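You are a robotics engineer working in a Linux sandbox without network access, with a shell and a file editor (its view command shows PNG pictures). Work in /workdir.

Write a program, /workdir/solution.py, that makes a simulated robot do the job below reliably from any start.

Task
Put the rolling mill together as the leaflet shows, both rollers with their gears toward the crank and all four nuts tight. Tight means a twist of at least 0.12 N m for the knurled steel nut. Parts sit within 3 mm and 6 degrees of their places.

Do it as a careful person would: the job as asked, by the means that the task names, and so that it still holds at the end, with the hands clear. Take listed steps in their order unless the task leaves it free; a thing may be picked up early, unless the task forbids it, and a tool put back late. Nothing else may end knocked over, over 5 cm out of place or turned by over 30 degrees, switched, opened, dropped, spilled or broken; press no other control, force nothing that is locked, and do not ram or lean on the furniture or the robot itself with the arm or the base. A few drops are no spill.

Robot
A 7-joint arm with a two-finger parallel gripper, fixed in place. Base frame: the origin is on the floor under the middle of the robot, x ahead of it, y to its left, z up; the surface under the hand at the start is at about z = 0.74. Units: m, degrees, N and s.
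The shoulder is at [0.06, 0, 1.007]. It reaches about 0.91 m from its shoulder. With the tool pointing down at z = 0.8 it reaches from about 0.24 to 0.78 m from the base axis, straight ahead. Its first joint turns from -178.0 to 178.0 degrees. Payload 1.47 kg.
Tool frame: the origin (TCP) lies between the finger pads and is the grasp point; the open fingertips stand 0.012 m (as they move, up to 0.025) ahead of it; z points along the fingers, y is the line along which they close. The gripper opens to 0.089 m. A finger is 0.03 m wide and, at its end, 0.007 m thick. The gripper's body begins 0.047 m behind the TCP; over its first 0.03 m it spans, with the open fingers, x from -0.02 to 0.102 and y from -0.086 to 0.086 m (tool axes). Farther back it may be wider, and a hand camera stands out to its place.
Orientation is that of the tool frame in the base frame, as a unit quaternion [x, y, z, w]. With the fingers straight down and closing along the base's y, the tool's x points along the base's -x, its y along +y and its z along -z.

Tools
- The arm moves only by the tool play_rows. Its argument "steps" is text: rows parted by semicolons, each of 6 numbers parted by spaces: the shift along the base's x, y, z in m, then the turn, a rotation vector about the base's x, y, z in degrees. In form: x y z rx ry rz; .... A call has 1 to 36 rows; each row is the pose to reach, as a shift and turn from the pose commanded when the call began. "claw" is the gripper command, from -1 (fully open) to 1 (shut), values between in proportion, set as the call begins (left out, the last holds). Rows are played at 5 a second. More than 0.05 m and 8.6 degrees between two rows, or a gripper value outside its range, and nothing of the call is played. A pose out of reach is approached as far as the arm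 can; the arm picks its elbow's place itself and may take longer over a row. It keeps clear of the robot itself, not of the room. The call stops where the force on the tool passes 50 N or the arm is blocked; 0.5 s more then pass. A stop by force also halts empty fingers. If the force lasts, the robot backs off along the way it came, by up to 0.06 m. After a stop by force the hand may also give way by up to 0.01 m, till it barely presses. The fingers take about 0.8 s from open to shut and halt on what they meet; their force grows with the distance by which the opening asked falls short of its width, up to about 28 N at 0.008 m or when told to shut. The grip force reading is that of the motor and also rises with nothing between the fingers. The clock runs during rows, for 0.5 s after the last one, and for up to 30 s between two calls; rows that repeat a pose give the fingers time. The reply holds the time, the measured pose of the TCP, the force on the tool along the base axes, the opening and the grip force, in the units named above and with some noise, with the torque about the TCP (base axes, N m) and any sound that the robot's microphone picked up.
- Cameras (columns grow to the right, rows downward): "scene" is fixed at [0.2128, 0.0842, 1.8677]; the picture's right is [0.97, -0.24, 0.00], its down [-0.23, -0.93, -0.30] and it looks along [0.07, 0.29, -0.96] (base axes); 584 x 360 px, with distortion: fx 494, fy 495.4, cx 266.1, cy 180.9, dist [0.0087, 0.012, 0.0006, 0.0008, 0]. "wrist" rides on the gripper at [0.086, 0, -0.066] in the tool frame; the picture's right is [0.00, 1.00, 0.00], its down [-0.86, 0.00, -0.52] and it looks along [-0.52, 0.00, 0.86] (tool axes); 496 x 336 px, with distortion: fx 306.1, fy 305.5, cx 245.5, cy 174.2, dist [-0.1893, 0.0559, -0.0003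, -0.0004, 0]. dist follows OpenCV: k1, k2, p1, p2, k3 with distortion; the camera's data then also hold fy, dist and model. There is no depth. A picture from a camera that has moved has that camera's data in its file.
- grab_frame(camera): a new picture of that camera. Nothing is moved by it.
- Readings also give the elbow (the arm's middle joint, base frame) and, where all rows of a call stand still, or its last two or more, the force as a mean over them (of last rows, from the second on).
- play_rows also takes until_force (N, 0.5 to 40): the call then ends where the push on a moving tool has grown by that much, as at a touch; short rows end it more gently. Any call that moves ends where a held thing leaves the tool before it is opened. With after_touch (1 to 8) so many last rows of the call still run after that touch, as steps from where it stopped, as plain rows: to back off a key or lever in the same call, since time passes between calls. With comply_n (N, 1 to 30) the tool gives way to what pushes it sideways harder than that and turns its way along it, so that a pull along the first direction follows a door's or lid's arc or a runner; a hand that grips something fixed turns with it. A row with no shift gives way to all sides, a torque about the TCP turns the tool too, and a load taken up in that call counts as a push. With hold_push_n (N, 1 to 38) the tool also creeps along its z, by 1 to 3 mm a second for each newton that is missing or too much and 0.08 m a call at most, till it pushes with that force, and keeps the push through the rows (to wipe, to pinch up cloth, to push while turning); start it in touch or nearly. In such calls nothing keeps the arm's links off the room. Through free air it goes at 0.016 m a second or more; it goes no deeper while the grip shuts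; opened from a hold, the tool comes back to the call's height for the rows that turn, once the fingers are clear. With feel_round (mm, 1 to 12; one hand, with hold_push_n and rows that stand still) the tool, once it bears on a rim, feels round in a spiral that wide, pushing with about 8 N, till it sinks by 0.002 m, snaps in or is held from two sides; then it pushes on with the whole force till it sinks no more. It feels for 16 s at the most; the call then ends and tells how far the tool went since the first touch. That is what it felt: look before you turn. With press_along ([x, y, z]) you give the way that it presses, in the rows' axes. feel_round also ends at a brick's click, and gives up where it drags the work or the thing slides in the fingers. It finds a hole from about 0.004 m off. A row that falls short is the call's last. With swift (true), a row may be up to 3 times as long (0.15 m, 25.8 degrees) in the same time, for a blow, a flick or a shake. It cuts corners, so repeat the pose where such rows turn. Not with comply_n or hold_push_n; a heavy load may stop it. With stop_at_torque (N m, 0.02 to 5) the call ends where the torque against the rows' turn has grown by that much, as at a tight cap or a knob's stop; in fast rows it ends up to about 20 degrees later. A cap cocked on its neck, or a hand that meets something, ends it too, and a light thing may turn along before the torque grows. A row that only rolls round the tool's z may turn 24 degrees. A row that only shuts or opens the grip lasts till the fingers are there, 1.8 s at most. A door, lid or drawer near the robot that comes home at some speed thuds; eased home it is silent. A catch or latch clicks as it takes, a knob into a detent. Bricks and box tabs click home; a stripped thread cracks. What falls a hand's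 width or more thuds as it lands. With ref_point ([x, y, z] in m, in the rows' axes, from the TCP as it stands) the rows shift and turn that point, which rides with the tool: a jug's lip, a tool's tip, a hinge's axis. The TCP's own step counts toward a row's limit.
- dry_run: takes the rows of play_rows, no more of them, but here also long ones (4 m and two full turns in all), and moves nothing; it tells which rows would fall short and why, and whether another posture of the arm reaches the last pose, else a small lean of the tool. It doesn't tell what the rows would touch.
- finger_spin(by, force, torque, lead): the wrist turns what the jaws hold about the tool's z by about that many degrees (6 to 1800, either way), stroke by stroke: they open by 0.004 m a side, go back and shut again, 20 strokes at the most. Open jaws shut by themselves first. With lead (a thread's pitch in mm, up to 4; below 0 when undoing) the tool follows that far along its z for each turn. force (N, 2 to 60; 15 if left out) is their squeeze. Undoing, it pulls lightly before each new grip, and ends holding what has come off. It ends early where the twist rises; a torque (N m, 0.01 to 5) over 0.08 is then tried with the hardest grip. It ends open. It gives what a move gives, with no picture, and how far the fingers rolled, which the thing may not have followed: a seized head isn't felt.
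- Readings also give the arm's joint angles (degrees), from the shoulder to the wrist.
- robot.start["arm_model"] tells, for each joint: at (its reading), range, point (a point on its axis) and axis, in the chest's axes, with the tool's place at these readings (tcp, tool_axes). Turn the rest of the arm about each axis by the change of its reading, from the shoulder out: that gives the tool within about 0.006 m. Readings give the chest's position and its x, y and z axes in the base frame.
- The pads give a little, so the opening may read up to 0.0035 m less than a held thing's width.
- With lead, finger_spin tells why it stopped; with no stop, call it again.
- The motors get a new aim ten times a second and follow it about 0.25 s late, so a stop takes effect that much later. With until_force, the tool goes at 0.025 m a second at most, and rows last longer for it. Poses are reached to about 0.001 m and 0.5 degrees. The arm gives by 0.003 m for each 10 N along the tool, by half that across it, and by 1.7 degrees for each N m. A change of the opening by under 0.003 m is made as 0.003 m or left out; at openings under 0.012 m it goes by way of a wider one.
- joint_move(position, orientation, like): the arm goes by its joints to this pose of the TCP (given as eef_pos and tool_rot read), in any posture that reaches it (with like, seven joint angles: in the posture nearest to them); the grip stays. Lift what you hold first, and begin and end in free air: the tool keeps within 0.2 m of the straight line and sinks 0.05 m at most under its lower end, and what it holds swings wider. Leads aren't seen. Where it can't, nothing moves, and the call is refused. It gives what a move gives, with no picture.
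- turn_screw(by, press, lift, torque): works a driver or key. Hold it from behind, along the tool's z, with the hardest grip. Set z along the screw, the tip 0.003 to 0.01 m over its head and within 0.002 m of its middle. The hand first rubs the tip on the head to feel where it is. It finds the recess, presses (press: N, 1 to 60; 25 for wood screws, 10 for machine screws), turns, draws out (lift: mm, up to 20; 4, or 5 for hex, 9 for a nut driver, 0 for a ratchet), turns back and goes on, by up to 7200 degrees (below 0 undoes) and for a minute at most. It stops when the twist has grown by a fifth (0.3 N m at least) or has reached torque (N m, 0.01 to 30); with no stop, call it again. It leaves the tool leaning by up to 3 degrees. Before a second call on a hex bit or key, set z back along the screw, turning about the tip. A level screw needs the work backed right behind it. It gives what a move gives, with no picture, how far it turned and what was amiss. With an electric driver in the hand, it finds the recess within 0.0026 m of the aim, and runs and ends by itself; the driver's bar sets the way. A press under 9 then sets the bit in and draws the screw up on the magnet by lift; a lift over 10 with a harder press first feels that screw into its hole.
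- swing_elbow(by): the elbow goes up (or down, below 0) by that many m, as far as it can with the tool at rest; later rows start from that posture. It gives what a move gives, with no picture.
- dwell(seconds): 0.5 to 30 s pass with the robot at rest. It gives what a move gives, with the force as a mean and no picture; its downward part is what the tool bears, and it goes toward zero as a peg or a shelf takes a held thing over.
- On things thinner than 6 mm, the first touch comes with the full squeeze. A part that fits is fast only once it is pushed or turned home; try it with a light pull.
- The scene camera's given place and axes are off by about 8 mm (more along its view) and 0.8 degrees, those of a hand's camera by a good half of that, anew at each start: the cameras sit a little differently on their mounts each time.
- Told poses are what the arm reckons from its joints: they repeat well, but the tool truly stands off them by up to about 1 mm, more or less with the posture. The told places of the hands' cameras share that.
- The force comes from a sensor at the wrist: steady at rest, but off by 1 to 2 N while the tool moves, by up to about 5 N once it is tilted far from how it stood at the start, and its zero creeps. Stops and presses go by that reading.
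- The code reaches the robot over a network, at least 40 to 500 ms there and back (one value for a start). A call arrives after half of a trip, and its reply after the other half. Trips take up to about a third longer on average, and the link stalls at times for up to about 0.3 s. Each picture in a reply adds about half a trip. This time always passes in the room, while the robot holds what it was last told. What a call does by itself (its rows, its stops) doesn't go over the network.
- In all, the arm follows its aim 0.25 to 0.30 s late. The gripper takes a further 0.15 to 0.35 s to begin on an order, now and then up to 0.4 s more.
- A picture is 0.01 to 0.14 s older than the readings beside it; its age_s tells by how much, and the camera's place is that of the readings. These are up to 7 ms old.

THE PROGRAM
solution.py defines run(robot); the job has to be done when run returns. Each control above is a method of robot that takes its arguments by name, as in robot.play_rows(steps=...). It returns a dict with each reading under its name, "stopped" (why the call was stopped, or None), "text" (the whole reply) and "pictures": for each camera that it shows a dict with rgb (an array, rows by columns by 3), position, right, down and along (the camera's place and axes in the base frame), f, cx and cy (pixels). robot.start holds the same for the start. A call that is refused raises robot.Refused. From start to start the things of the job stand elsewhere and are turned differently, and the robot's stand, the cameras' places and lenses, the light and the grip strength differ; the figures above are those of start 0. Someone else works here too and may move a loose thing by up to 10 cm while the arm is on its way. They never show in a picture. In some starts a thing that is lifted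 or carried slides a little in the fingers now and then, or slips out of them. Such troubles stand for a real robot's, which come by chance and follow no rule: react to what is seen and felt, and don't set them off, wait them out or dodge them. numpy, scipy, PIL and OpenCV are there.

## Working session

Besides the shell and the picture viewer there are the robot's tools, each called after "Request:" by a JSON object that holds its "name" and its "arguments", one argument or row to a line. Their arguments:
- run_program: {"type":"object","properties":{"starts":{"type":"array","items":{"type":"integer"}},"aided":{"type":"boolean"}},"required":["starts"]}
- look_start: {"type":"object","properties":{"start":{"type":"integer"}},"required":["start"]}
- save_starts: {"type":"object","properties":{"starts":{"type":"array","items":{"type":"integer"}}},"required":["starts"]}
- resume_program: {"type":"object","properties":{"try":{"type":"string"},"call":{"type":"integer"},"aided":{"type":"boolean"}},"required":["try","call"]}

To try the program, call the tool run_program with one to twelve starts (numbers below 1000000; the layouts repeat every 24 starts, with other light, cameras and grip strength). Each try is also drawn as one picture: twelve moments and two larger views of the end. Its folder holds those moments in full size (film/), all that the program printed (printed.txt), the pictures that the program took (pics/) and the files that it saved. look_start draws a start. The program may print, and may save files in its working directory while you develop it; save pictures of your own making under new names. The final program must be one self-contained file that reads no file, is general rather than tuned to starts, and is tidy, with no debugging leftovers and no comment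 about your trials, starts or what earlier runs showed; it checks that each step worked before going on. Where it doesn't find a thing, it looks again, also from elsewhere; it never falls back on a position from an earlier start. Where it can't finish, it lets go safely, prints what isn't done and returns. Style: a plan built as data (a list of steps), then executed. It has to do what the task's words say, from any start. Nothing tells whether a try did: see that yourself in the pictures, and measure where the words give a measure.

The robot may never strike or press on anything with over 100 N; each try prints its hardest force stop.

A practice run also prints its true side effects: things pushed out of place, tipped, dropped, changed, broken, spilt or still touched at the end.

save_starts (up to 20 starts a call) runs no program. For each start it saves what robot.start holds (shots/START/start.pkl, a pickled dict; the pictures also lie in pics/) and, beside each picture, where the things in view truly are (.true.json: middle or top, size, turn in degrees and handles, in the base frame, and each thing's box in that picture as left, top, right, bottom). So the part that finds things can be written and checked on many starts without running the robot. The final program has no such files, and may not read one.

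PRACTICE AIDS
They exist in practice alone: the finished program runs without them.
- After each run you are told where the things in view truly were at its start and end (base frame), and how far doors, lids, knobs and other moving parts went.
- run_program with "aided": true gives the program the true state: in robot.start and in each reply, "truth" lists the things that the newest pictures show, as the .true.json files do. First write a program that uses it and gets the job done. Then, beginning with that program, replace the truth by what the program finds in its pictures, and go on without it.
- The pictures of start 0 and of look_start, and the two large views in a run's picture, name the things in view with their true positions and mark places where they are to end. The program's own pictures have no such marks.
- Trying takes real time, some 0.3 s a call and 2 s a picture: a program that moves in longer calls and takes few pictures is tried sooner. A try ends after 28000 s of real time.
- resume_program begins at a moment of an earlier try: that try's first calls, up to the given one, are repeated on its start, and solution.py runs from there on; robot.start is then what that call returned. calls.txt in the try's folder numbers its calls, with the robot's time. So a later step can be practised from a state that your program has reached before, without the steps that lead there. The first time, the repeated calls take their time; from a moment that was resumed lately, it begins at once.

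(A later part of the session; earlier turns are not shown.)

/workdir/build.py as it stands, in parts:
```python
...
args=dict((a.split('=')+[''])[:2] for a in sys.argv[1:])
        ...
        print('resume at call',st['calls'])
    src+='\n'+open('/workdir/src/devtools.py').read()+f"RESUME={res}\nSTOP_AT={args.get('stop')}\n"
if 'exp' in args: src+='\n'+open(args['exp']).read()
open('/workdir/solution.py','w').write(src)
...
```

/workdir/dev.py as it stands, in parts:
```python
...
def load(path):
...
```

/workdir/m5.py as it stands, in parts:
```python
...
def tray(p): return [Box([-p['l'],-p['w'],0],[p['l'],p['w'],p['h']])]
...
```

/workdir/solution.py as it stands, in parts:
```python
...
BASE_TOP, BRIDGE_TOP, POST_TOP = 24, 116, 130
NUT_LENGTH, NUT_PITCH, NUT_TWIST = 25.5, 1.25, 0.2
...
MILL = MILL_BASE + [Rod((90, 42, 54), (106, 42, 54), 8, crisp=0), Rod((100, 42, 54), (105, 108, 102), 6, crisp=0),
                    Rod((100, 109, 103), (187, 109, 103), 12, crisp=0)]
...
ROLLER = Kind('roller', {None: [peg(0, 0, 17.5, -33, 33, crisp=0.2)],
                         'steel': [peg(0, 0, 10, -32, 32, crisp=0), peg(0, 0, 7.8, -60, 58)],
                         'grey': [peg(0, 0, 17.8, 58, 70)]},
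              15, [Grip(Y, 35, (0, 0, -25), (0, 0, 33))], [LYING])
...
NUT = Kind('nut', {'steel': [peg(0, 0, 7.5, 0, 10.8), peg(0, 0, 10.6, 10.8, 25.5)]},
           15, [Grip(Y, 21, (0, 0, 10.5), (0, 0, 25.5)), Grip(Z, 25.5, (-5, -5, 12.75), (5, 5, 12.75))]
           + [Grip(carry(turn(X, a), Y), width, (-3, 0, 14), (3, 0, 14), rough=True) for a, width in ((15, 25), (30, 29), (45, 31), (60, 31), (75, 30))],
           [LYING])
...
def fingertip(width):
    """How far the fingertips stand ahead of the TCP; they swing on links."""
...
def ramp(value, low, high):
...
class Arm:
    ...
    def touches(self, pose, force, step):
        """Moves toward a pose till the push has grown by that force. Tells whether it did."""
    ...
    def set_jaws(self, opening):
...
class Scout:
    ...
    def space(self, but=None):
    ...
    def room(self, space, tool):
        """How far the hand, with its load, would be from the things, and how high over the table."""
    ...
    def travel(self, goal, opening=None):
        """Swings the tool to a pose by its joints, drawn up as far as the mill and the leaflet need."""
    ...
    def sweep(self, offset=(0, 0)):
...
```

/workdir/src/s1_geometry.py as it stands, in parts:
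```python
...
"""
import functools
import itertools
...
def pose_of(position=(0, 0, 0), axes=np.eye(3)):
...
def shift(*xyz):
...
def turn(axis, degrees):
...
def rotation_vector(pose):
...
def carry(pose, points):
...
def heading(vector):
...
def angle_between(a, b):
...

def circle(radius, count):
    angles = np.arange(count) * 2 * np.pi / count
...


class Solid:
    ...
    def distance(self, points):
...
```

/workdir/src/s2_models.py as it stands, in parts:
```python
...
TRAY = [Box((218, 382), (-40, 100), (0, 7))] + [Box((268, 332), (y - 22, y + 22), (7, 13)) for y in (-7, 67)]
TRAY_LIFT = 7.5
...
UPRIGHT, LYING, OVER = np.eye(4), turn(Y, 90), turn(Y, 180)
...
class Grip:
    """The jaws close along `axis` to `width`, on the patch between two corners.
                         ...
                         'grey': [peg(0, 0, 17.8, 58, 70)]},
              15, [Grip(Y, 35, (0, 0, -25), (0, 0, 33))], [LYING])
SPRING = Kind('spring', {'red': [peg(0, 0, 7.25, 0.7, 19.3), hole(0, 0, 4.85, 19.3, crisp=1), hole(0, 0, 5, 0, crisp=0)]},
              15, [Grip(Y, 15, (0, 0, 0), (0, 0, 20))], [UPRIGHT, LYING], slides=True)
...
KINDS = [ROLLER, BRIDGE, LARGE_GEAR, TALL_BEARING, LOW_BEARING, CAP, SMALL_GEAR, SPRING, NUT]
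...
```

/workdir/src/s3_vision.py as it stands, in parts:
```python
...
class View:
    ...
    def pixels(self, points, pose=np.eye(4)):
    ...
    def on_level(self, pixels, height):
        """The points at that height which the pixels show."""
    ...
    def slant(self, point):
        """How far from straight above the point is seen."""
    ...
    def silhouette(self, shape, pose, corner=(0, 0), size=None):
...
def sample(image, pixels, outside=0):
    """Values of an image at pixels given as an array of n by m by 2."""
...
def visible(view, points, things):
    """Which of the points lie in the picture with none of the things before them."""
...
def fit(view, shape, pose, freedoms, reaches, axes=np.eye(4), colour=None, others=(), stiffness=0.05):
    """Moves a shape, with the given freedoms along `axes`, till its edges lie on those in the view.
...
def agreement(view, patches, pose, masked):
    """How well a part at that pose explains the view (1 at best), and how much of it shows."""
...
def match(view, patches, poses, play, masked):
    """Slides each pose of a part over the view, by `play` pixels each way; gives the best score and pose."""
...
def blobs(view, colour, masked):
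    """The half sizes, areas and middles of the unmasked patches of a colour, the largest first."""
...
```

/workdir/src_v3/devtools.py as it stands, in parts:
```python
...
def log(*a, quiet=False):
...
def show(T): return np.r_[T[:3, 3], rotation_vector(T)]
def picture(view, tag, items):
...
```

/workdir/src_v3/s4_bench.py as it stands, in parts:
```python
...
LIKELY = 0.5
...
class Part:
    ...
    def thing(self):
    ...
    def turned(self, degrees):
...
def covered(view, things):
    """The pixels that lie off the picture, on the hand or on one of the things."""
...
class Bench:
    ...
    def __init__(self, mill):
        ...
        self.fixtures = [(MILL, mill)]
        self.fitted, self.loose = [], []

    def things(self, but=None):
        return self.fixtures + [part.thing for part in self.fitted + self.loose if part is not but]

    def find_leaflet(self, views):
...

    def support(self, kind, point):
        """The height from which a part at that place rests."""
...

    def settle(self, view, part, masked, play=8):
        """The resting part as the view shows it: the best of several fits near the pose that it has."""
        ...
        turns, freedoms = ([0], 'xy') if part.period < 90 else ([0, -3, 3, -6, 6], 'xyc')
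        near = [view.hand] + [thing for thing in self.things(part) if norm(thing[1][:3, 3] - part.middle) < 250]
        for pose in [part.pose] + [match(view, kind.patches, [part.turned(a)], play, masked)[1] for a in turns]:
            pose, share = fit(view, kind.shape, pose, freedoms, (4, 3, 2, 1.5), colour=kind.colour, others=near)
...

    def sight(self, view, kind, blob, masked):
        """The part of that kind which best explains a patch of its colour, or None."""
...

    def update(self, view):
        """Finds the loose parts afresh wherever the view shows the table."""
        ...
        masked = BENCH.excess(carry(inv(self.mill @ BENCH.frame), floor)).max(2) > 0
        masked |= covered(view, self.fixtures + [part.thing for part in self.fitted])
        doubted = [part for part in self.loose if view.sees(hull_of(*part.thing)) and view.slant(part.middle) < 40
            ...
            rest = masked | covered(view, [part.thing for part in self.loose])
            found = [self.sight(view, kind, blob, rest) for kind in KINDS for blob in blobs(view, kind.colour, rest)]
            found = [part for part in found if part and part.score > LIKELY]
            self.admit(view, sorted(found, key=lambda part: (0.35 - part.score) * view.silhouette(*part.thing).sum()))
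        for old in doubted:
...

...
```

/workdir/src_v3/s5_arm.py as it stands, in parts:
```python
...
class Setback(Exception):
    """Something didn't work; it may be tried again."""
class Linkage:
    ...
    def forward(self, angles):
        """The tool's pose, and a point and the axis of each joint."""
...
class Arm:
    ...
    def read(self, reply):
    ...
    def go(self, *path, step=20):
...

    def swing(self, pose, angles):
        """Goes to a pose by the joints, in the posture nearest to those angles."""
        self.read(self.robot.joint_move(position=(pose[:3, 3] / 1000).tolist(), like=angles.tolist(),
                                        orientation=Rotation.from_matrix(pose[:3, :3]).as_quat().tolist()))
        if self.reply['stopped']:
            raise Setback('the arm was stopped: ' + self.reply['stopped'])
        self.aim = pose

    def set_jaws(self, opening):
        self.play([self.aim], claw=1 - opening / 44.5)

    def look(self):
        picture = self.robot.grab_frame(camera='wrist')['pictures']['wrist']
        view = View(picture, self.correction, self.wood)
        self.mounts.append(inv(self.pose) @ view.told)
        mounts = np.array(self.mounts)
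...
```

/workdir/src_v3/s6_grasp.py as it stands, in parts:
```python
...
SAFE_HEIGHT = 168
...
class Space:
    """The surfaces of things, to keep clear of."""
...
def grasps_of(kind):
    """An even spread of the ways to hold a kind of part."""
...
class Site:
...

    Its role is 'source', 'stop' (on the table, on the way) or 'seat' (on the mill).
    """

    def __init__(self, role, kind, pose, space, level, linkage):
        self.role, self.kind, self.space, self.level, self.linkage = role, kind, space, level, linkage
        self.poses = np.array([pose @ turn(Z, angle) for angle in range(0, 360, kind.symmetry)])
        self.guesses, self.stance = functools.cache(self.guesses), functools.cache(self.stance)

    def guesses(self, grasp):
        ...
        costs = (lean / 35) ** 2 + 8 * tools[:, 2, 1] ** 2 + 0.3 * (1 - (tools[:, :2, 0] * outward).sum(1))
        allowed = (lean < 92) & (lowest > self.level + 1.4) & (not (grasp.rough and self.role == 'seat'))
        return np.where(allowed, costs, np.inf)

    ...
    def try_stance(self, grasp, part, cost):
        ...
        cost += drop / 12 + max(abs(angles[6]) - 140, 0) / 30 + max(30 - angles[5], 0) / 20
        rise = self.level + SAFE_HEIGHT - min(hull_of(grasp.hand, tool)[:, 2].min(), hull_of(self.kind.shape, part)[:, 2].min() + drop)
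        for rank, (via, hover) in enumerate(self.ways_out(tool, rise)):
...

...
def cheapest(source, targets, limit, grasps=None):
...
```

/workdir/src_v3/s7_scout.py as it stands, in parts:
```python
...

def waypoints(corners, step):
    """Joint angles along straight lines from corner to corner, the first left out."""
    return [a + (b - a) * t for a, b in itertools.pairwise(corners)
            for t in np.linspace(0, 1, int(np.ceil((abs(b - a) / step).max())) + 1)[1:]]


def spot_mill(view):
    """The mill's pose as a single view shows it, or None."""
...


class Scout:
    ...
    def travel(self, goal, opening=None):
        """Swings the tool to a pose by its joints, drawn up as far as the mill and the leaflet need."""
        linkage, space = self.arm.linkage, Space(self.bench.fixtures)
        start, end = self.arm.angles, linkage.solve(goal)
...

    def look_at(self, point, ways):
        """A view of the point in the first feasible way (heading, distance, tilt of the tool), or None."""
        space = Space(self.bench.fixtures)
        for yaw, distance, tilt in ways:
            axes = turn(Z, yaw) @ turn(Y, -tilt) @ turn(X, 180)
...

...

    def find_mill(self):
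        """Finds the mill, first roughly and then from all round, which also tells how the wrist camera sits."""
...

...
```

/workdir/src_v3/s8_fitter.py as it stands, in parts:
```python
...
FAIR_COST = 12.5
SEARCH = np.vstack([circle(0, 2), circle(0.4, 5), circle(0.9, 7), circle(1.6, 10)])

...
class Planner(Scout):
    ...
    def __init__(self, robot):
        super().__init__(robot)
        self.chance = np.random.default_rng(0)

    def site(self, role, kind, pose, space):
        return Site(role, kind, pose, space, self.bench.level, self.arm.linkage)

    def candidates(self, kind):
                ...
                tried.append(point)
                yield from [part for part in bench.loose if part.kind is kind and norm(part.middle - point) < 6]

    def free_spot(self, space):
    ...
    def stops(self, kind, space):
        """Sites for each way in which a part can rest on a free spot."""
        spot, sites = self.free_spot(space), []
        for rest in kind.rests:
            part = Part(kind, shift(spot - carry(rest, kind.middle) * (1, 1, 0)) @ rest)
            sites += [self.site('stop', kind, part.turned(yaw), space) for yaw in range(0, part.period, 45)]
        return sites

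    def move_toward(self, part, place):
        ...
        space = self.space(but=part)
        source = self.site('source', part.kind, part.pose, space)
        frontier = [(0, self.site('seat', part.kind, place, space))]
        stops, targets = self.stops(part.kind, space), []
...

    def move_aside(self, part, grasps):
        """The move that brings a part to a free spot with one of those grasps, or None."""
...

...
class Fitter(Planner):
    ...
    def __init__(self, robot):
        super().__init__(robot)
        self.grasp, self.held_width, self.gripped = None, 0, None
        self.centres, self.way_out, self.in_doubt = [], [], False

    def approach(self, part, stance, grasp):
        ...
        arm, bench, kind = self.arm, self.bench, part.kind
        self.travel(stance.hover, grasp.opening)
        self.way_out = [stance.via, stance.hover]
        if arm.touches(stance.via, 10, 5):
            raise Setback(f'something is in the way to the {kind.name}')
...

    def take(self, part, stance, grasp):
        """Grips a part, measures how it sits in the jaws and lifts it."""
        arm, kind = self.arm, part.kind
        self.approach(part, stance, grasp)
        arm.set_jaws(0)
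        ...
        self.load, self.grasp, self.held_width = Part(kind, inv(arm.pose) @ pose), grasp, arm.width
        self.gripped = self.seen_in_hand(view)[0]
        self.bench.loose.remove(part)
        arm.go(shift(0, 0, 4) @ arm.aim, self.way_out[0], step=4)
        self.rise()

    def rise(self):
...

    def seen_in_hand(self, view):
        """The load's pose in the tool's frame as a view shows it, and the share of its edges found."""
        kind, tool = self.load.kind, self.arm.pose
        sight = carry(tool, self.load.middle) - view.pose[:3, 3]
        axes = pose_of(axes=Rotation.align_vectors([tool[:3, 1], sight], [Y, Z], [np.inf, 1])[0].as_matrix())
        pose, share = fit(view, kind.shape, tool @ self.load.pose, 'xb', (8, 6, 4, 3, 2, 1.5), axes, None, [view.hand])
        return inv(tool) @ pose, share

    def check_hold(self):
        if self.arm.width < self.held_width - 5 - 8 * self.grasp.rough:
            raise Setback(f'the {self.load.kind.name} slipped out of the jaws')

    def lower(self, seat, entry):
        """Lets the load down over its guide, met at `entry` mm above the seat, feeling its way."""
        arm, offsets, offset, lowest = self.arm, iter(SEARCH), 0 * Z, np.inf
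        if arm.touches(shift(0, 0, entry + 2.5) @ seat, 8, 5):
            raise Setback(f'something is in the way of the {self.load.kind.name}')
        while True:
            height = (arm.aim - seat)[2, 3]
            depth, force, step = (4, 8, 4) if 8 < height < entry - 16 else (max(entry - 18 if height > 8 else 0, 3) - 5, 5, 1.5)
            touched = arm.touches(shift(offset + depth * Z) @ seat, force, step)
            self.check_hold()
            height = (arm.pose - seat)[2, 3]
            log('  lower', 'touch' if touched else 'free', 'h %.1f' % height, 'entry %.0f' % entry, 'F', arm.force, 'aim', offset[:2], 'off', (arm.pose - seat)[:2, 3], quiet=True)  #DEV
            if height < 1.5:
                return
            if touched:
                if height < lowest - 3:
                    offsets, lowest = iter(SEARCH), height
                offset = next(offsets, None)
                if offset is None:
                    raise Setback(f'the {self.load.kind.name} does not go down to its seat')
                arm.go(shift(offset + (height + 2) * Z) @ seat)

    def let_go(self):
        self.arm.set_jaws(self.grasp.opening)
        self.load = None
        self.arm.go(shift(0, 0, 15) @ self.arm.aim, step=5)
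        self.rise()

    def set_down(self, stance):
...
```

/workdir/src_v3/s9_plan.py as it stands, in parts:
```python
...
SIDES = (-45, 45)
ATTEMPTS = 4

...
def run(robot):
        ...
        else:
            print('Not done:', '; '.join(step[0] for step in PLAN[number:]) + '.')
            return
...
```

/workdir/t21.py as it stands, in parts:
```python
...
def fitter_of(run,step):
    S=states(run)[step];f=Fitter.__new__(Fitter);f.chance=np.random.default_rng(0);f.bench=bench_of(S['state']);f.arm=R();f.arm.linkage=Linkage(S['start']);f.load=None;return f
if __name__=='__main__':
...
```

```bash
cd /workdir && cat > edit.py <<'EOF'
def sub(path,a,b,n=1):
    path='/workdir/src/'+path if not path.startswith('/') else path
    s=open(path).read();assert s.count(a)>=1,(path,a);open(path,'w').write(s.replace(a,b) if n==0 else s.replace(a,b,n))
def span(path,a,b,new):
    path='/workdir/src/'+path
    s=open(path).read();i=s.index(a);j=s.index(b,i) if b else len(s);open(path,'w').write(s[:i]+new+s[j:])
EOF
python - <<'EOF'
from edit import *
# geometry
sub('s1_geometry.py','def circle(radius','''def waypoints(corners, step):
    """Joint angles along straight lines from corner to corner, the first left out."""
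    return [a + (b - a) * t for a, b in itertools.pairwise(corners)
            for t in np.linspace(0, 1, int(np.ceil((abs(b - a) / step).max())) + 1)[1:]]


def circle(radius''')
span('s7_scout.py','def waypoints','def spot_mill','')
sub('s2_models.py',"15, [Grip(Y, 35, (0, 0, -25), (0, 0, 33))], [LYING])","15, [Grip(Y, 35, (0, 0, -25), (0, 0, 33)), Grip(Y, 15.6, (0, 0, -59), (0, 0, -34), rough=True)], [LYING])")

# bench
sub('s4_bench.py','''        self.fitted, self.loose = [], []

    def things(self, but=None):
        return self.fixtures + [part.thing for part in self.fitted + self.loose if part is not but]
''','''        self.fitted, self.loose, self.upset = [], [], set()

    def built(self):
        return self.fixtures + [part.thing for part in self.fitted]

    def things(self, but=None):
        return self.built() + [part.thing for part in self.loose if part is not but]

    def rests(self, kind):
        """The ways in which a kind of part may lie; once it is among the upset ones, that is any way."""
        return kind.rests if kind in self.upset else kind.rests[:1]
''')
span('s4_bench.py','    def support(','    def settle(','''    def lay(self, kind, rest, point):
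        """A part in that rest with its middle over the point, on the table or on the tray."""
        on_tray = TRAY[0].distance(carry(inv(self.mill), point)[None] * (1, 1, 0) + 3 * Z)[0] < -2
        return Part(kind, shift(point[:2] - carry(rest, kind.middle)[:2], self.level + TRAY_LIFT * on_tray) @ rest)

    def round_about(self, view, part):
        """What may stand between the camera and a part."""
        return [view.hand] + [thing for thing in self.things(but=part) if norm(thing[1][:3, 3] - part.middle) < 250]

''')
sub('s4_bench.py',"        near = [view.hand] + [thing for thing in self.things(part) if norm(thing[1][:3, 3] - part.middle) < 250]\n","        near = self.round_about(view, part)\n")
span('s4_bench.py','    def sight(','    def update(','''    def search(self, view, part, masked, play):
        """The part, in the same rest but turned any way, as it best explains the view; or None."""
        poses = [part.turned(yaw) for yaw in range(0, part.period - 5, 12)]
        score, pose = match(view, part.kind.patches, poses, play, masked)
        return self.settle(view, Part(part.kind, pose), masked) if score > 0.35 else None

    def sight(self, view, kind, blob, masked):
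        """The parts of that kind, one for each of its rests at most, that could explain a patch of its colour."""
        play, area, middle = blob
        spot = view.on_level(middle, self.level + 10)
        parts = [self.lay(kind, rest, spot) for rest in self.rests(kind) if view.slant(spot) < 42]
        return [self.search(view, part, masked, play) for part in parts
                if 0.3 < area / max(view.silhouette(kind.patches[kind.colour], part.pose).sum(), 1) < 8]

    def tell_rest(self, part, views):
        """Gives a part the rest that best explains the views, the first of which is from above."""
        kind = part.kind
        self.loose.remove(part)
        masks = [covered(view, self.things()) for view in views]

        def merit(guess):
            fits = [fit(view, kind.shape, guess.pose, 'xy', (2, 1.5), colour=kind.colour, others=self.round_about(view, guess))
                    for view in views]
            return np.mean([share + agreement(view, kind.patches, pose, masked)[0] / 2
                            for view, masked, (pose, share) in zip(views, masks, fits)])

        guesses = [self.search(views[0], self.lay(kind, rest, part.middle), masks[0], 14) for rest in kind.rests]
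        log(' rests', ['%.2f' % merit(guess) if guess else '-' for guess in guesses], len(views), quiet=True)  #DEV
        part.pose = max(filter(None, guesses), key=merit, default=part).pose
        self.loose.append(part)

    def height_of(self, part, highest, views):
        """How far above its place on the mill the views show a part, or None if they don't show it there."""
        kind, found = part.kind, []
        skin = np.vstack([solid.cloud for solid in kind.patches[kind.colour]])
        for height in (0, *range(5, int(highest) + 5, 3)):
            pose, rows = shift(0, 0, height) @ part.pose, []
            for view in views:
                others = [view.hand] + [thing for thing in self.built() if thing[1] is not part.pose]
                shown = visible(view, carry(pose, skin), [(kind.shape, pose)] + others)
                tint = sample(view.colours[kind.colour], view.pixels(skin, pose)[None])[0] @ shown / max(shown.sum(), 1)
                rows.append((tint, fit(view, kind.shape, pose, 'xy', (2, 1.5), others=others, stiffness=20)[1], shown.sum() + 1e-6))
            tint, share = np.average(np.array(rows)[:, :2], axis=0, weights=np.array(rows)[:, 2])
            found.append((tint + share + 0.12 * (height == 0), tint, height))
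        _, tint, height = max(found)
        log(' seated', len(views), 'at 0: %.2f tint %.2f' % found[0][:2], 'above: %.2f tint %.2f h %d' % max(found[1:]), quiet=True)  #DEV
        return height if tint > 0.42 else None

''')
sub('s4_bench.py',"        masked |= covered(view, self.fixtures + [part.thing for part in self.fitted])","        masked |= covered(view, self.built())")
sub('s4_bench.py','''            found = [self.sight(view, kind, blob, rest) for kind in KINDS for blob in blobs(view, kind.colour, rest)]
            found = [part for part in found if part and part.score > LIKELY]
''','''            found = [part for kind in KINDS for blob in blobs(view, kind.colour, rest)
                     for part in self.sight(view, kind, blob, rest) if part and part.score > LIKELY]
''')

# arm
span('s5_arm.py','    def swing(','    def set_jaws','''    def swing(self, pose, angles):
        """Goes to a pose by the joints, in the posture nearest to those angles; by rows if that is refused."""
        try:
            self.read(self.robot.joint_move(position=(pose[:3, 3] / 1000).tolist(), like=angles.tolist(),
                                            orientation=Rotation.from_matrix(pose[:3, :3]).as_quat().tolist()))
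        except self.robot.Refused:
            log('  REFUSED swing', self.angles, angles, quiet=True)  #DEV
            self.go(*(self.linkage.forward(way)[0] for way in waypoints([self.angles, angles], 8)[:-1]), pose)
        if self.reply['stopped']:
            raise Setback('the arm was stopped: ' + self.reply['stopped'])
        self.aim = pose

''')
sub('s5_arm.py','''    def look(self):
''','''    def look(self):
        """The wrist camera's view, once the arm has come to rest."""
        self.robot.dwell(seconds=0.8)
''')

# grasp
sub('s6_grasp.py',"""    Its role is 'source', 'stop' (on the table, on the way) or 'seat' (on the mill).
    \"\"\"

    def __init__(self, role, kind, pose, space, level, linkage):
        self.role, self.kind, self.space, self.level, self.linkage = role, kind, space, level, linkage
""","""    Its role is 'source', 'stop' (on the table, on the way), 'seat' (on the mill) or 'stuck' (above its seat).
    Poses of the tool near the shunned ones cost more.
    \"\"\"

    def __init__(self, role, kind, pose, space, level, linkage, shunned):
        self.role, self.kind, self.space = role, kind, space
        self.level, self.linkage, self.shunned = level, linkage, shunned
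""")
sub('s6_grasp.py',"        rise = self.level + SAFE","        cost += 2 * sum(norm((tool - other)[:3, 3]) < 25 and norm(rotation_vector(tool @ inv(other))) < 10 for other in self.shunned)\n        rise = self.level + SAFE")

# scout
sub('s7_scout.py',"linkage, space = self.arm.linkage, Space(self.bench.fixtures)","linkage, space = self.arm.linkage, Space(self.bench.built())")
sub('s7_scout.py',"        space = Space(self.bench.fixtures)\n","        space = Space(self.bench.built())\n")
sub('s7_scout.py','    def find_mill(','''    def look_round(self, point):
        """Slanting views of the point from up to four sides."""
        outward = heading(point - self.arm.linkage.shoulder)
        views = [self.look_at(point, [(outward + yaw, distance, tilt) for tilt in (0, 10) for distance in (220, 250, 290)])
                 for yaw in (-135, -45, 45, 135)]
        for view in views: view and picture(view, 'round', [(SPRING.shape, shift(point))])  #DEV
        return [view for view in views if view]

    def find_mill(''')
EOF
python - <<'EOF'
import sys;sys.path.insert(0,'/workdir')
from t18 import *
for run in sorted(glob.glob('runs/01[45]*')):
    b=bench_of(states(run)[2]['state'])
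    d=sorted((round(TRAY[0].distance(carry(inv(b.mill),p.middle)[None]*(1,1,0)+3*Z)[0]),p.kind.name) for p in b.loose)
    print(d[:4],end=' ')
EOF
```

```text
[(-3, 'roller'), (-3, 'roller'), (56, 'nut'), (92, 'nut')] [(-3, 'roller'), (-3, 'roller'), (70, 'nut'), (102, 'large gear')] [(-3, 'roller'), (-3, 'roller'), (17, 'nut'), (60, 'small gear')] [(-3, 'roller'), (-3, 'roller'), (58, 'nut'), (83, 'large gear')] [(-3, 'roller'), (-3, 'roller'), (70, 'nut'), (95, 'small gear')] [(-3, 'roller'), (-3, 'roller'), (39, 'nut'), (84, 'nut')] [(-3, 'roller'), (-3, 'roller'), (57, 'nut'), (92, 'nut')] [(-3, 'roller'), (-3, 'roller'), (48, 'nut'), (58, 'small gear')] [(-3, 'roller'), (-3, 'roller'), (20, 'nut'), (87, 'small gear')] [(-3, 'roller'), (-3, 'roller'), (37, 'nut'), (62, 'small gear')] [(-3, 'roller'), (-3, 'roller'), (24, 'nut'), (83, 'large gear')] [(-3, 'roller'), (-3, 'roller'), (54, 'small gear'), (61, 'small gear')] 
```

```bash
cd /workdir && python - <<'EOF'
from edit import *
F='s8_fitter.py'
sub(F,"SEARCH = np.vstack([circle(0, 2), circle(0.4, 5), circle(0.9, 7), circle(1.6, 10)])",
"""SEARCH = np.vstack([circle(0, 1), circle(0.4, 5), circle(0.8, 8), circle(1.3, 10), circle(1.9, 12)])
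WIGGLES = [0] * 6 + [0.35, -0.35, 0] * 10""")
sub(F,"        self.chance = np.random.default_rng(0)\n","        self.chance, self.shunned = np.random.default_rng(0), []\n")
sub(F,"self.bench.level, self.arm.linkage)","self.bench.level, self.arm.linkage, self.shunned)")
sub(F,"""                yield from [part for part in bench.loose if part.kind is kind and norm(part.middle - point) < 6]
""","""                for part in [part for part in bench.loose if part.kind is kind and norm(part.middle - point) < 6]:
                    if view and len(bench.rests(kind)) > 1:
                        bench.tell_rest(part, [view] + self.look_round(part.middle))
                    yield part
""")
sub(F,"""        for rest in kind.rests:
            part = Part(kind, shift(spot - carry(rest, kind.middle) * (1, 1, 0)) @ rest)
""","""        for rest in self.bench.rests(kind):
            part = self.bench.lay(kind, rest, spot)
""")
sub(F,"    def move_aside(self, part, grasps):","    def move_aside(self, part, grasps, role='source'):")
sub(F,"""        source = self.site('source', part.kind, part.pose, space)
        found = cheapest(source, [(0, stop)""","""        source = self.site(role, part.kind, part.pose, space)
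        found = cheapest(source, [(0, stop)""")
sub('s6_grasp.py',"        allowed = (lean < 92)","        costs += 1.5 * (self.role == 'stop' and abs(self.poses[0, 2, 2] - self.kind.rests[0][2, 2]) > 0.1)\n        allowed = (lean < 92)")

sub(F,"""        self.grasp, self.held_width, self.gripped = None, 0, None
""","""        self.handled, self.grasp, self.held_width, self.gripped = None, None, 0, None
""")
sub(F,"""        self.travel(stance.hover, grasp.opening)
        self.way_out = [stance.via, stance.hover]
""","""        self.shunned.append(stance.tool)
        self.travel(stance.hover, grasp.opening)
        self.way_out = [stance.via, stance.hover]
""")
sub(F,'''    def take(self, part, stance, grasp):
        """Grips a part, measures how it sits in the jaws and lifts it."""
        arm, kind = self.arm, part.kind
''','''    def take(self, move):
        """Grips the part for a move, measures how it sits in the jaws and lifts it."""
        arm, part, grasp, stance = self.arm, move.part, move.grasp, move.source.stance(move.grasp)
        kind = self.handled = part.kind
        log(kind.name, 'at', carry(inv(self.bench.mill), part.middle).round(), 'tilt %.0f' % angle_between(part.pose[:3, 2], Z), 'direct' if move.target.role == 'seat' else 'RELOCATE(%.0f)' % angle_between(move.target.poses[0, :3, 2], Z), 'w%d/%d' % (grasp.width, grasp.opening), 'lean %.0f/%.0f' % tuple(angle_between(-site.stance(grasp).tool[:3, 2], Z) for site in (move.source, move.target)), quiet=True)  #DEV
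''')
sub(F,"        self.gripped = self.seen_in_hand(view)[0]\n        self.bench.loose.remove(part)\n","        self.gripped = self.seen_in_hand(view)\n        self.bench.loose = [other for other in self.bench.loose if other is not part]\n")
sub(F,"        arm.go(shift(0, 0, 4) @ arm.aim, self.way_out[0], step=4)\n","        arm.go(shift(0, 0, 4) @ arm.aim, self.way_out[0], step=4)\n        dev_chaos(self)  #DEV\n")
span(F,"    def seen_in_hand(",None,'''    def seen_in_hand(self, view):
        """The load as a view shows it, with its pose in the tool's frame."""
        kind, tool = self.load.kind, self.arm.pose
        sight = carry(tool, self.load.middle) - view.pose[:3, 3]
        axes = pose_of(axes=Rotation.align_vectors([tool[:3, 1], sight], [Y, Z], [np.inf, 1])[0].as_matrix())
        pose, _ = fit(view, kind.shape, tool @ self.load.pose, 'xb', (8, 6, 4, 3, 2, 1.5), axes, None, [view.hand])
        return Part(kind, inv(tool) @ pose)

    def holds(self):
        return self.arm.width > self.held_width - 5 - 8 * self.grasp.rough

    def check_hold(self, view=None):
        """Makes sure that the load is in the jaws and, given a view, that it has not slid far."""
        if not self.holds():
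            raise Setback(f'the {self.load.kind.name} slipped out of the jaws')
        if view:
            seen = self.seen_in_hand(view)
            log(' over: w %.1f' % self.arm.width, 'slid', seen.middle - self.gripped.middle, 'turn %.1f' % show(seen.pose @ inv(self.gripped.pose))[4], quiet=True)  #DEV
            if norm(seen.middle - self.gripped.middle) > 3.5 or norm(rotation_vector(seen.pose @ inv(self.gripped.pose))) > 12:
                raise Setback(f'the {self.load.kind.name} slid in the jaws')

    def lower(self, place, entry):
        """Lets the load down to a place, over a guide that it meets `entry` mm higher, feeling its way.

        Where it catches, it is tried a little aside: the way that the guide pushes it, or else all round.
        """
        arm, name = self.arm, self.load.kind.name
        centre, offset, wiggle, lowest = 0 * Z, 0 * Z, 0, np.inf

        def tool_at(height):
            return shift(offset + height * Z) @ pose_of(place[:3, 3]) @ turn(Z, wiggle) @ pose_of(axes=place[:3, :3]) @ inv(self.load.pose)

        if arm.touches(tool_at(entry + 2.5), 8, 5):
            raise Setback(f'something is in the way of the {name}')
        unloaded, height = arm.force, entry + 2.5
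        while True:
            depth, force, step = (4, 8, 4) if 8 < height < entry - 16 else (max(entry - 18 if height > 8 else 0, 3) - 5, 5, 1.5)
            touched = arm.touches(tool_at(depth), force, step)
            self.check_hold()
            height, push = (arm.pose - tool_at(0))[2, 3], (arm.force - unloaded) * (1, 1, 0)
            log('  lower', 'touch' if touched else 'free', 'h %.1f' % height, 'entry %.0f' % entry, 'F', arm.force - unloaded, 'aim', offset[:2], 'off', (arm.pose - tool_at(0))[:2, 3] + offset[:2], quiet=True)  #DEV
            if height < 1.5:
                return
            if touched:
                if height < lowest - 3:
                    tries, centre, lowest = zip(SEARCH, WIGGLES), offset, height
                aside, wiggle = next(tries, (None, 0))
                if aside is None and height < min(7, entry / 2):
                    return
                if aside is None:
                    raise Setback(f'the {name} does not go down to its seat')
                if norm(push) > 1.5:
                    centre, aside = np.clip(offset + push * min(0.45, 1.2 / norm(push)), -3, 3), aside / 4
                offset, height = centre + aside, height + 2
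                arm.go(tool_at(height))

    def centre_roller(self):
        """Brings the held roller midway between the bearings, which it feels with the ends of its barrel."""
        arm, axis = self.arm, self.bench.mill[:3, 0]
        start, ends = shift(0, 0, 1.5 + (arm.pose - arm.aim)[2, 3].clip(0)) @ arm.aim, []
        for side in (1, -1):
            arm.go(start, step=2)
            arm.touches(shift(5.5 * side * axis) @ start, 4, 0.5)
            ends.append((arm.pose - start)[:3, 3] @ axis)
        log('  roller ends', np.array(ends), quiet=True)  #DEV
        middle = shift(np.mean(ends) * axis) @ start
        arm.go(middle, step=2)
        arm.touches(shift(0, 0, -3) @ middle, 5, 1)

    def let_go(self):
        self.arm.set_jaws(self.grasp.opening)
        self.load = None
        self.arm.go(shift(0, 0, 15) @ self.arm.aim, step=5)
        self.rise()

    def set_down(self, stance):
        """Lowers the load till it meets the table, and leaves it there."""
        kind = self.load.kind
        self.travel(stance.hover)
        self.way_out = [stance.hover]
        self.arm.go(shift(0, 0, 45) @ stance.tool)
        self.arm.touches(shift(0, 0, -1) @ stance.tool, 4, 2.5)
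        log('  set down h %.1f' % (self.arm.pose - stance.tool)[2, 3], quiet=True)  #DEV
        self.let_go()
        self.bench.loose.append(Part(kind, stance.part))

    def put_on(self, stance, entry):
        """Lowers the load onto the mill, aimed by a last look at both, and leaves it there."""
        arm, bench, kind = self.arm, self.bench, self.load.kind
        drop = (stance.tool @ inv(self.grasp.tool) - stance.part)[2, 3]
        self.shunned.append(stance.tool)
        self.travel(stance.hover)
        view = arm.look()
        self.check_hold(view)
        others = [view.hand, (kind.shape, arm.pose @ self.load.pose)] + [part.thing for part in bench.fitted]
        mill, share = fit(view, MILL, bench.mill, 'xy', (3, 2, 1.5), others=others)
        log(' mill seen', (mill - bench.mill)[:2, 3], 'share %.2f' % share, quiet=True)  #DEV
        picture(view, 'over', [(kind.shape, arm.pose @ self.load.pose), (MILL, bench.mill)])  #DEV
        place = shift((mill - bench.mill)[:2, 3].clip(-1.5, 1.5) * ramp(share, 0.4, 0.7), drop) @ stance.part
        seat = place @ inv(self.load.pose)
        self.way_out = [shift(0, 0, (stance.hover - seat)[2, 3]) @ seat]
        arm.go(shift(0, 0, min(entry - drop + 20, (stance.hover - seat)[2, 3])) @ seat)
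        self.in_doubt = True
        self.lower(place, entry - drop)
        if kind is ROLLER:
            self.centre_roller()
        self.let_go()

    def fetch(self, part):
        """Takes a loose part of the same kind so that it can go to that part's place; gives the stance there."""
        for _ in range(7):
            move = next(filter(None, self.moves(part.kind, part.pose)), None)
            if move is None:
                break
            self.take(move)
            if move.target.role == 'seat':
                return move.target.stance(move.grasp)
            self.set_down(move.target.stance(move.grasp))
        raise Setback(f'there is no {part.kind.name} that the hand can bring to its place')

    def seated(self, part, entry):
        """Whether the part is to be seen at its place on the mill. One that is stuck above it is taken off again."""
        height = self.bench.height_of(part, entry, self.look_round(part.middle))
        if height:
            move = self.move_aside(Part(part.kind, shift(0, 0, height) @ part.pose), grasps_of(part.kind), 'stuck')
            if move is None:
                raise Setback(f'the {part.kind.name} is stuck above its place')
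            self.take(move)
            self.set_down(move.target.stance(move.grasp))
        self.in_doubt = False
        return height == 0

    def fit_part(self, kind, place, entry):
        """Brings a part to its place on the mill; it meets its guide with its origin at the height `entry`."""
        part, entry, self.handled = Part(kind, self.bench.mill @ place), entry - place[2, 3], kind
        if not (self.in_doubt and self.seated(part, entry)):
            self.put_on(self.fetch(part), entry)
            if not self.seated(part, entry):
                raise Setback(f'the {kind.name} did not end in its place')
        self.bench.fitted.append(part)

    def feel_nut(self, tool):
        """The tool's pose right over a nut, found by how the jaws are pushed as they close on it; None if there is none."""
        arm = self.arm
        for roll in (90, 0):
            for _ in range(3):
                arm.go(tool @ turn(Z, roll))
                unloaded, axis = arm.force, arm.aim[:3, 1]
                before = arm.pose  #DEV
                arm.set_jaws(12)
                arm.play([arm.aim] * 3)
                push, width = (arm.force - unloaded) @ axis, arm.width
                log('  feel nut', roll, 'push %.1f' % push, 'moved %.2f' % ((arm.pose - before)[:3, 3] @ axis), 'off %.2f' % ((arm.pose - arm.aim)[:3, 3] @ axis), 'w %.1f' % width, quiet=True)  #DEV
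                arm.set_jaws(32)
                if width < 17:
                    return None
                tool = shift(0.2 * push * axis) @ tool
                if abs(push) < 2:
                    break
        return tool

    def screw_on(self, place):
        """Sets a nut on its post, unless it is there already, and spins it down till the twist rises."""
        arm, bench = self.arm, self.bench
        if norm((inv(bench.mill) @ bench.fitted[-1].pose - place)[:2, 3]) > 1:
            self.fit_part(NUT, place, POST_TOP)
        nut = bench.fitted[-1]
        outward = heading(nut.middle - arm.linkage.shoulder)
        tool = shift(carry(nut.pose, (NUT_LENGTH - 12 + fingertip(21)) * Z)) @ turn(Z, outward) @ turn(X, 180)
        self.way_out = [shift(0, 0, 40) @ tool]
        self.travel(self.way_out[0], 32)
        arm.go(shift(0, 0, 16) @ tool)
        tool = None if arm.touches(tool, 5, 2) else self.feel_nut(tool)
        if tool is None:
            bench.fitted.pop()
            self.in_doubt = True
            raise Setback('the jaws do not get the nut on its post')
        arm.go(tool)
        for _ in range(10):
            arm.read(self.robot.finger_spin(by=1800, force=15, torque=NUT_TWIST, lead=NUT_PITCH))
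            log('  spin', arm.reply['fingers rolled'], 'dz %.1f' % (arm.pose - tool)[2, 3], 'w %.1f' % arm.width, arm.reply['text'].split('\\n')[-1], quiet=True)  #DEV
            if arm.reply['stopped']:
                break
        tight = 'rose to the torque' in arm.reply['text']
        nut.pose[2, 3] = bench.level + BRIDGE_TOP + 3 * (not tight)
        arm.set_jaws(32)
        arm.go(shift(0, 0, 15) @ arm.aim, step=5)
        self.rise()
        if not tight or bench.height_of(nut, 8, self.look_round(nut.middle)) != 0:
            raise Setback('the nut is not tight on the bridge')

    def recover(self):
        """Gets the hand back up, sets down what it still holds, and looks for what it lost."""
        arm, bench = self.arm, self.bench
        arm.play([arm.aim] * 3)
        if bench is None:
            return
        bench.upset.add(self.handled)
        if self.load: picture(arm.look(), 'trouble', [(self.load.kind.shape, arm.pose @ self.load.pose)])  #DEV
        self.way_out = self.way_out or [shift(0, 0, SAFE_HEIGHT - self.room(self.space(), arm.pose)[1]) @ arm.aim]
        self.rise()
        if self.load and not self.holds():
            self.load = None
            for view in self.sweep():
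                bench.update(view)
        elif self.load:
            stances = list(filter(None, (stop.stance(self.grasp) for stop in self.stops(self.load.kind, self.space()))))
            if not stances:
                raise Setback(f'there is no room to set the {self.load.kind.name} down')
            self.set_down(min(stances, key=lambda stance: stance.cost))

    def give_up(self):
        """Leaves what the hand holds on a free spot or, failing that, on whatever is under it."""
        with contextlib.suppress(Setback, self.robot.Refused):
            self.recover()
        if self.load:
            self.way_out = [shift(0, 0, 30) @ self.arm.aim]
            with contextlib.suppress(Setback, self.robot.Refused):
                self.arm.touches(shift(0, 0, -SAFE_HEIGHT - 100) @ self.arm.aim, 5, 4)
                self.let_go()
''')
sub('s1_geometry.py','import functools','import contextlib\nimport functools')
sub('s9_plan.py',"ATTEMPTS = 4","ATTEMPTS = 8")
sub('s9_plan.py',"            print('Not done:'","            fitter.give_up()\n            print('Not done:'")
EOF
cat >> src/devtools.py <<'EOF'
_RNG = [None]
def dev_chaos(f):
    if not CHAOS: return
    arm = f.arm
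    if _RNG[0] is None: _RNG[0] = np.random.default_rng(int(abs(f.bench.mill[0, 3]) * 100) + CHAOS_SEED)
    rng = _RNG[0]
    if rng.random() > CHAOS.get(f.load.kind.name, CHAOS['*']) or len(f.way_out) < 2: return
    hover = f.way_out[-1]; f.way_out = f.way_out[:-1]; f.rise(); f.way_out = [hover]
    tilt = np.r_[rng.normal(0, 10, 2), 0] * (rng.random() < 0.6); m = carry(arm.pose, f.load.middle)
    arm.go(shift(0, 0, rng.uniform(0, 40)) @ shift(m) @ turn(tilt, 1) @ shift(-m) @ arm.aim)
    arm.play([shift(0, 0, 4 * k) @ arm.aim for k in range(1, 6)], claw=1 - min(f.grasp.width + 6, 89) / 44.5)
    arm.set_jaws(0)
    raise Setback('DEV drop')
EOF
python - <<'EOF'
s=open('/workdir/build.py').read()
s=s.replace("""STOP_AT={args.get('stop')}\\n\"""","""STOP_AT={args.get('stop')}\\nCHAOS={args.get('chaos')}\\nCHAOS_SEED={args.get('seed',0)}\\n\"""")
open('/workdir/build.py','w').write(s)
s=open('/workdir/t21.py').read().replace("f.load=None;","f.load=None;f.shunned=[];")
open('/workdir/t21.py','w').write(s)
EOF
python build.py && tail -4 solution.py
```

```text
1739 lines
RESUME=None
STOP_AT=None
CHAOS=None
CHAOS_SEED=0
```

```bash
cd /workdir && ls && cp -r src src_v4 && wc -l src/* solution.py
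```

```text
build.py
cal.pkl
cal1.pkl
cal2.pkl
col.pkl
dev.py
dv.py
e1.py
e2.py
edit.py
exp1.py
kin.py
lib0.py
m1.pkl
m1.py
m2.pkl
m2.py
m3.py
m4.py
m4_00.pkl
m4_10.pkl
m4_11.pkl
m5.py
m6.py
m7.py
m8.py
mont.py
parts.pkl
pics
runs
shape.py
shots
sm.py
solution.py
src
src_v1
src_v2
src_v3
start0
t1.py
t10.py
t11.py
t12.py
t13.py
t14.py
t15.py
t16.py
t17.py
t18.py
t19.py
t2.py
t20.py
t21.py
t22.py
t23.py
t24.py
t25.py
t26.py
t27.py
t28.py
t29.py
t3.py
t30.py
t31.py
t32.py
t33.py
t34.py
t4.py
t5.py
t6.py
t7.py
t8.py
t9.py
tools.py
v
vis.py
    67 src/devtools.py
   213 src/s1_geometry.py
   122 src/s2_models.py
   281 src/s3_vision.py
   171 src/s4_bench.py
   126 src/s5_arm.py
   197 src/s6_grasp.py
   133 src/s7_scout.py
   381 src/s8_fitter.py
    43 src/s9_plan.py
  1739 solution.py
  3473 total
```

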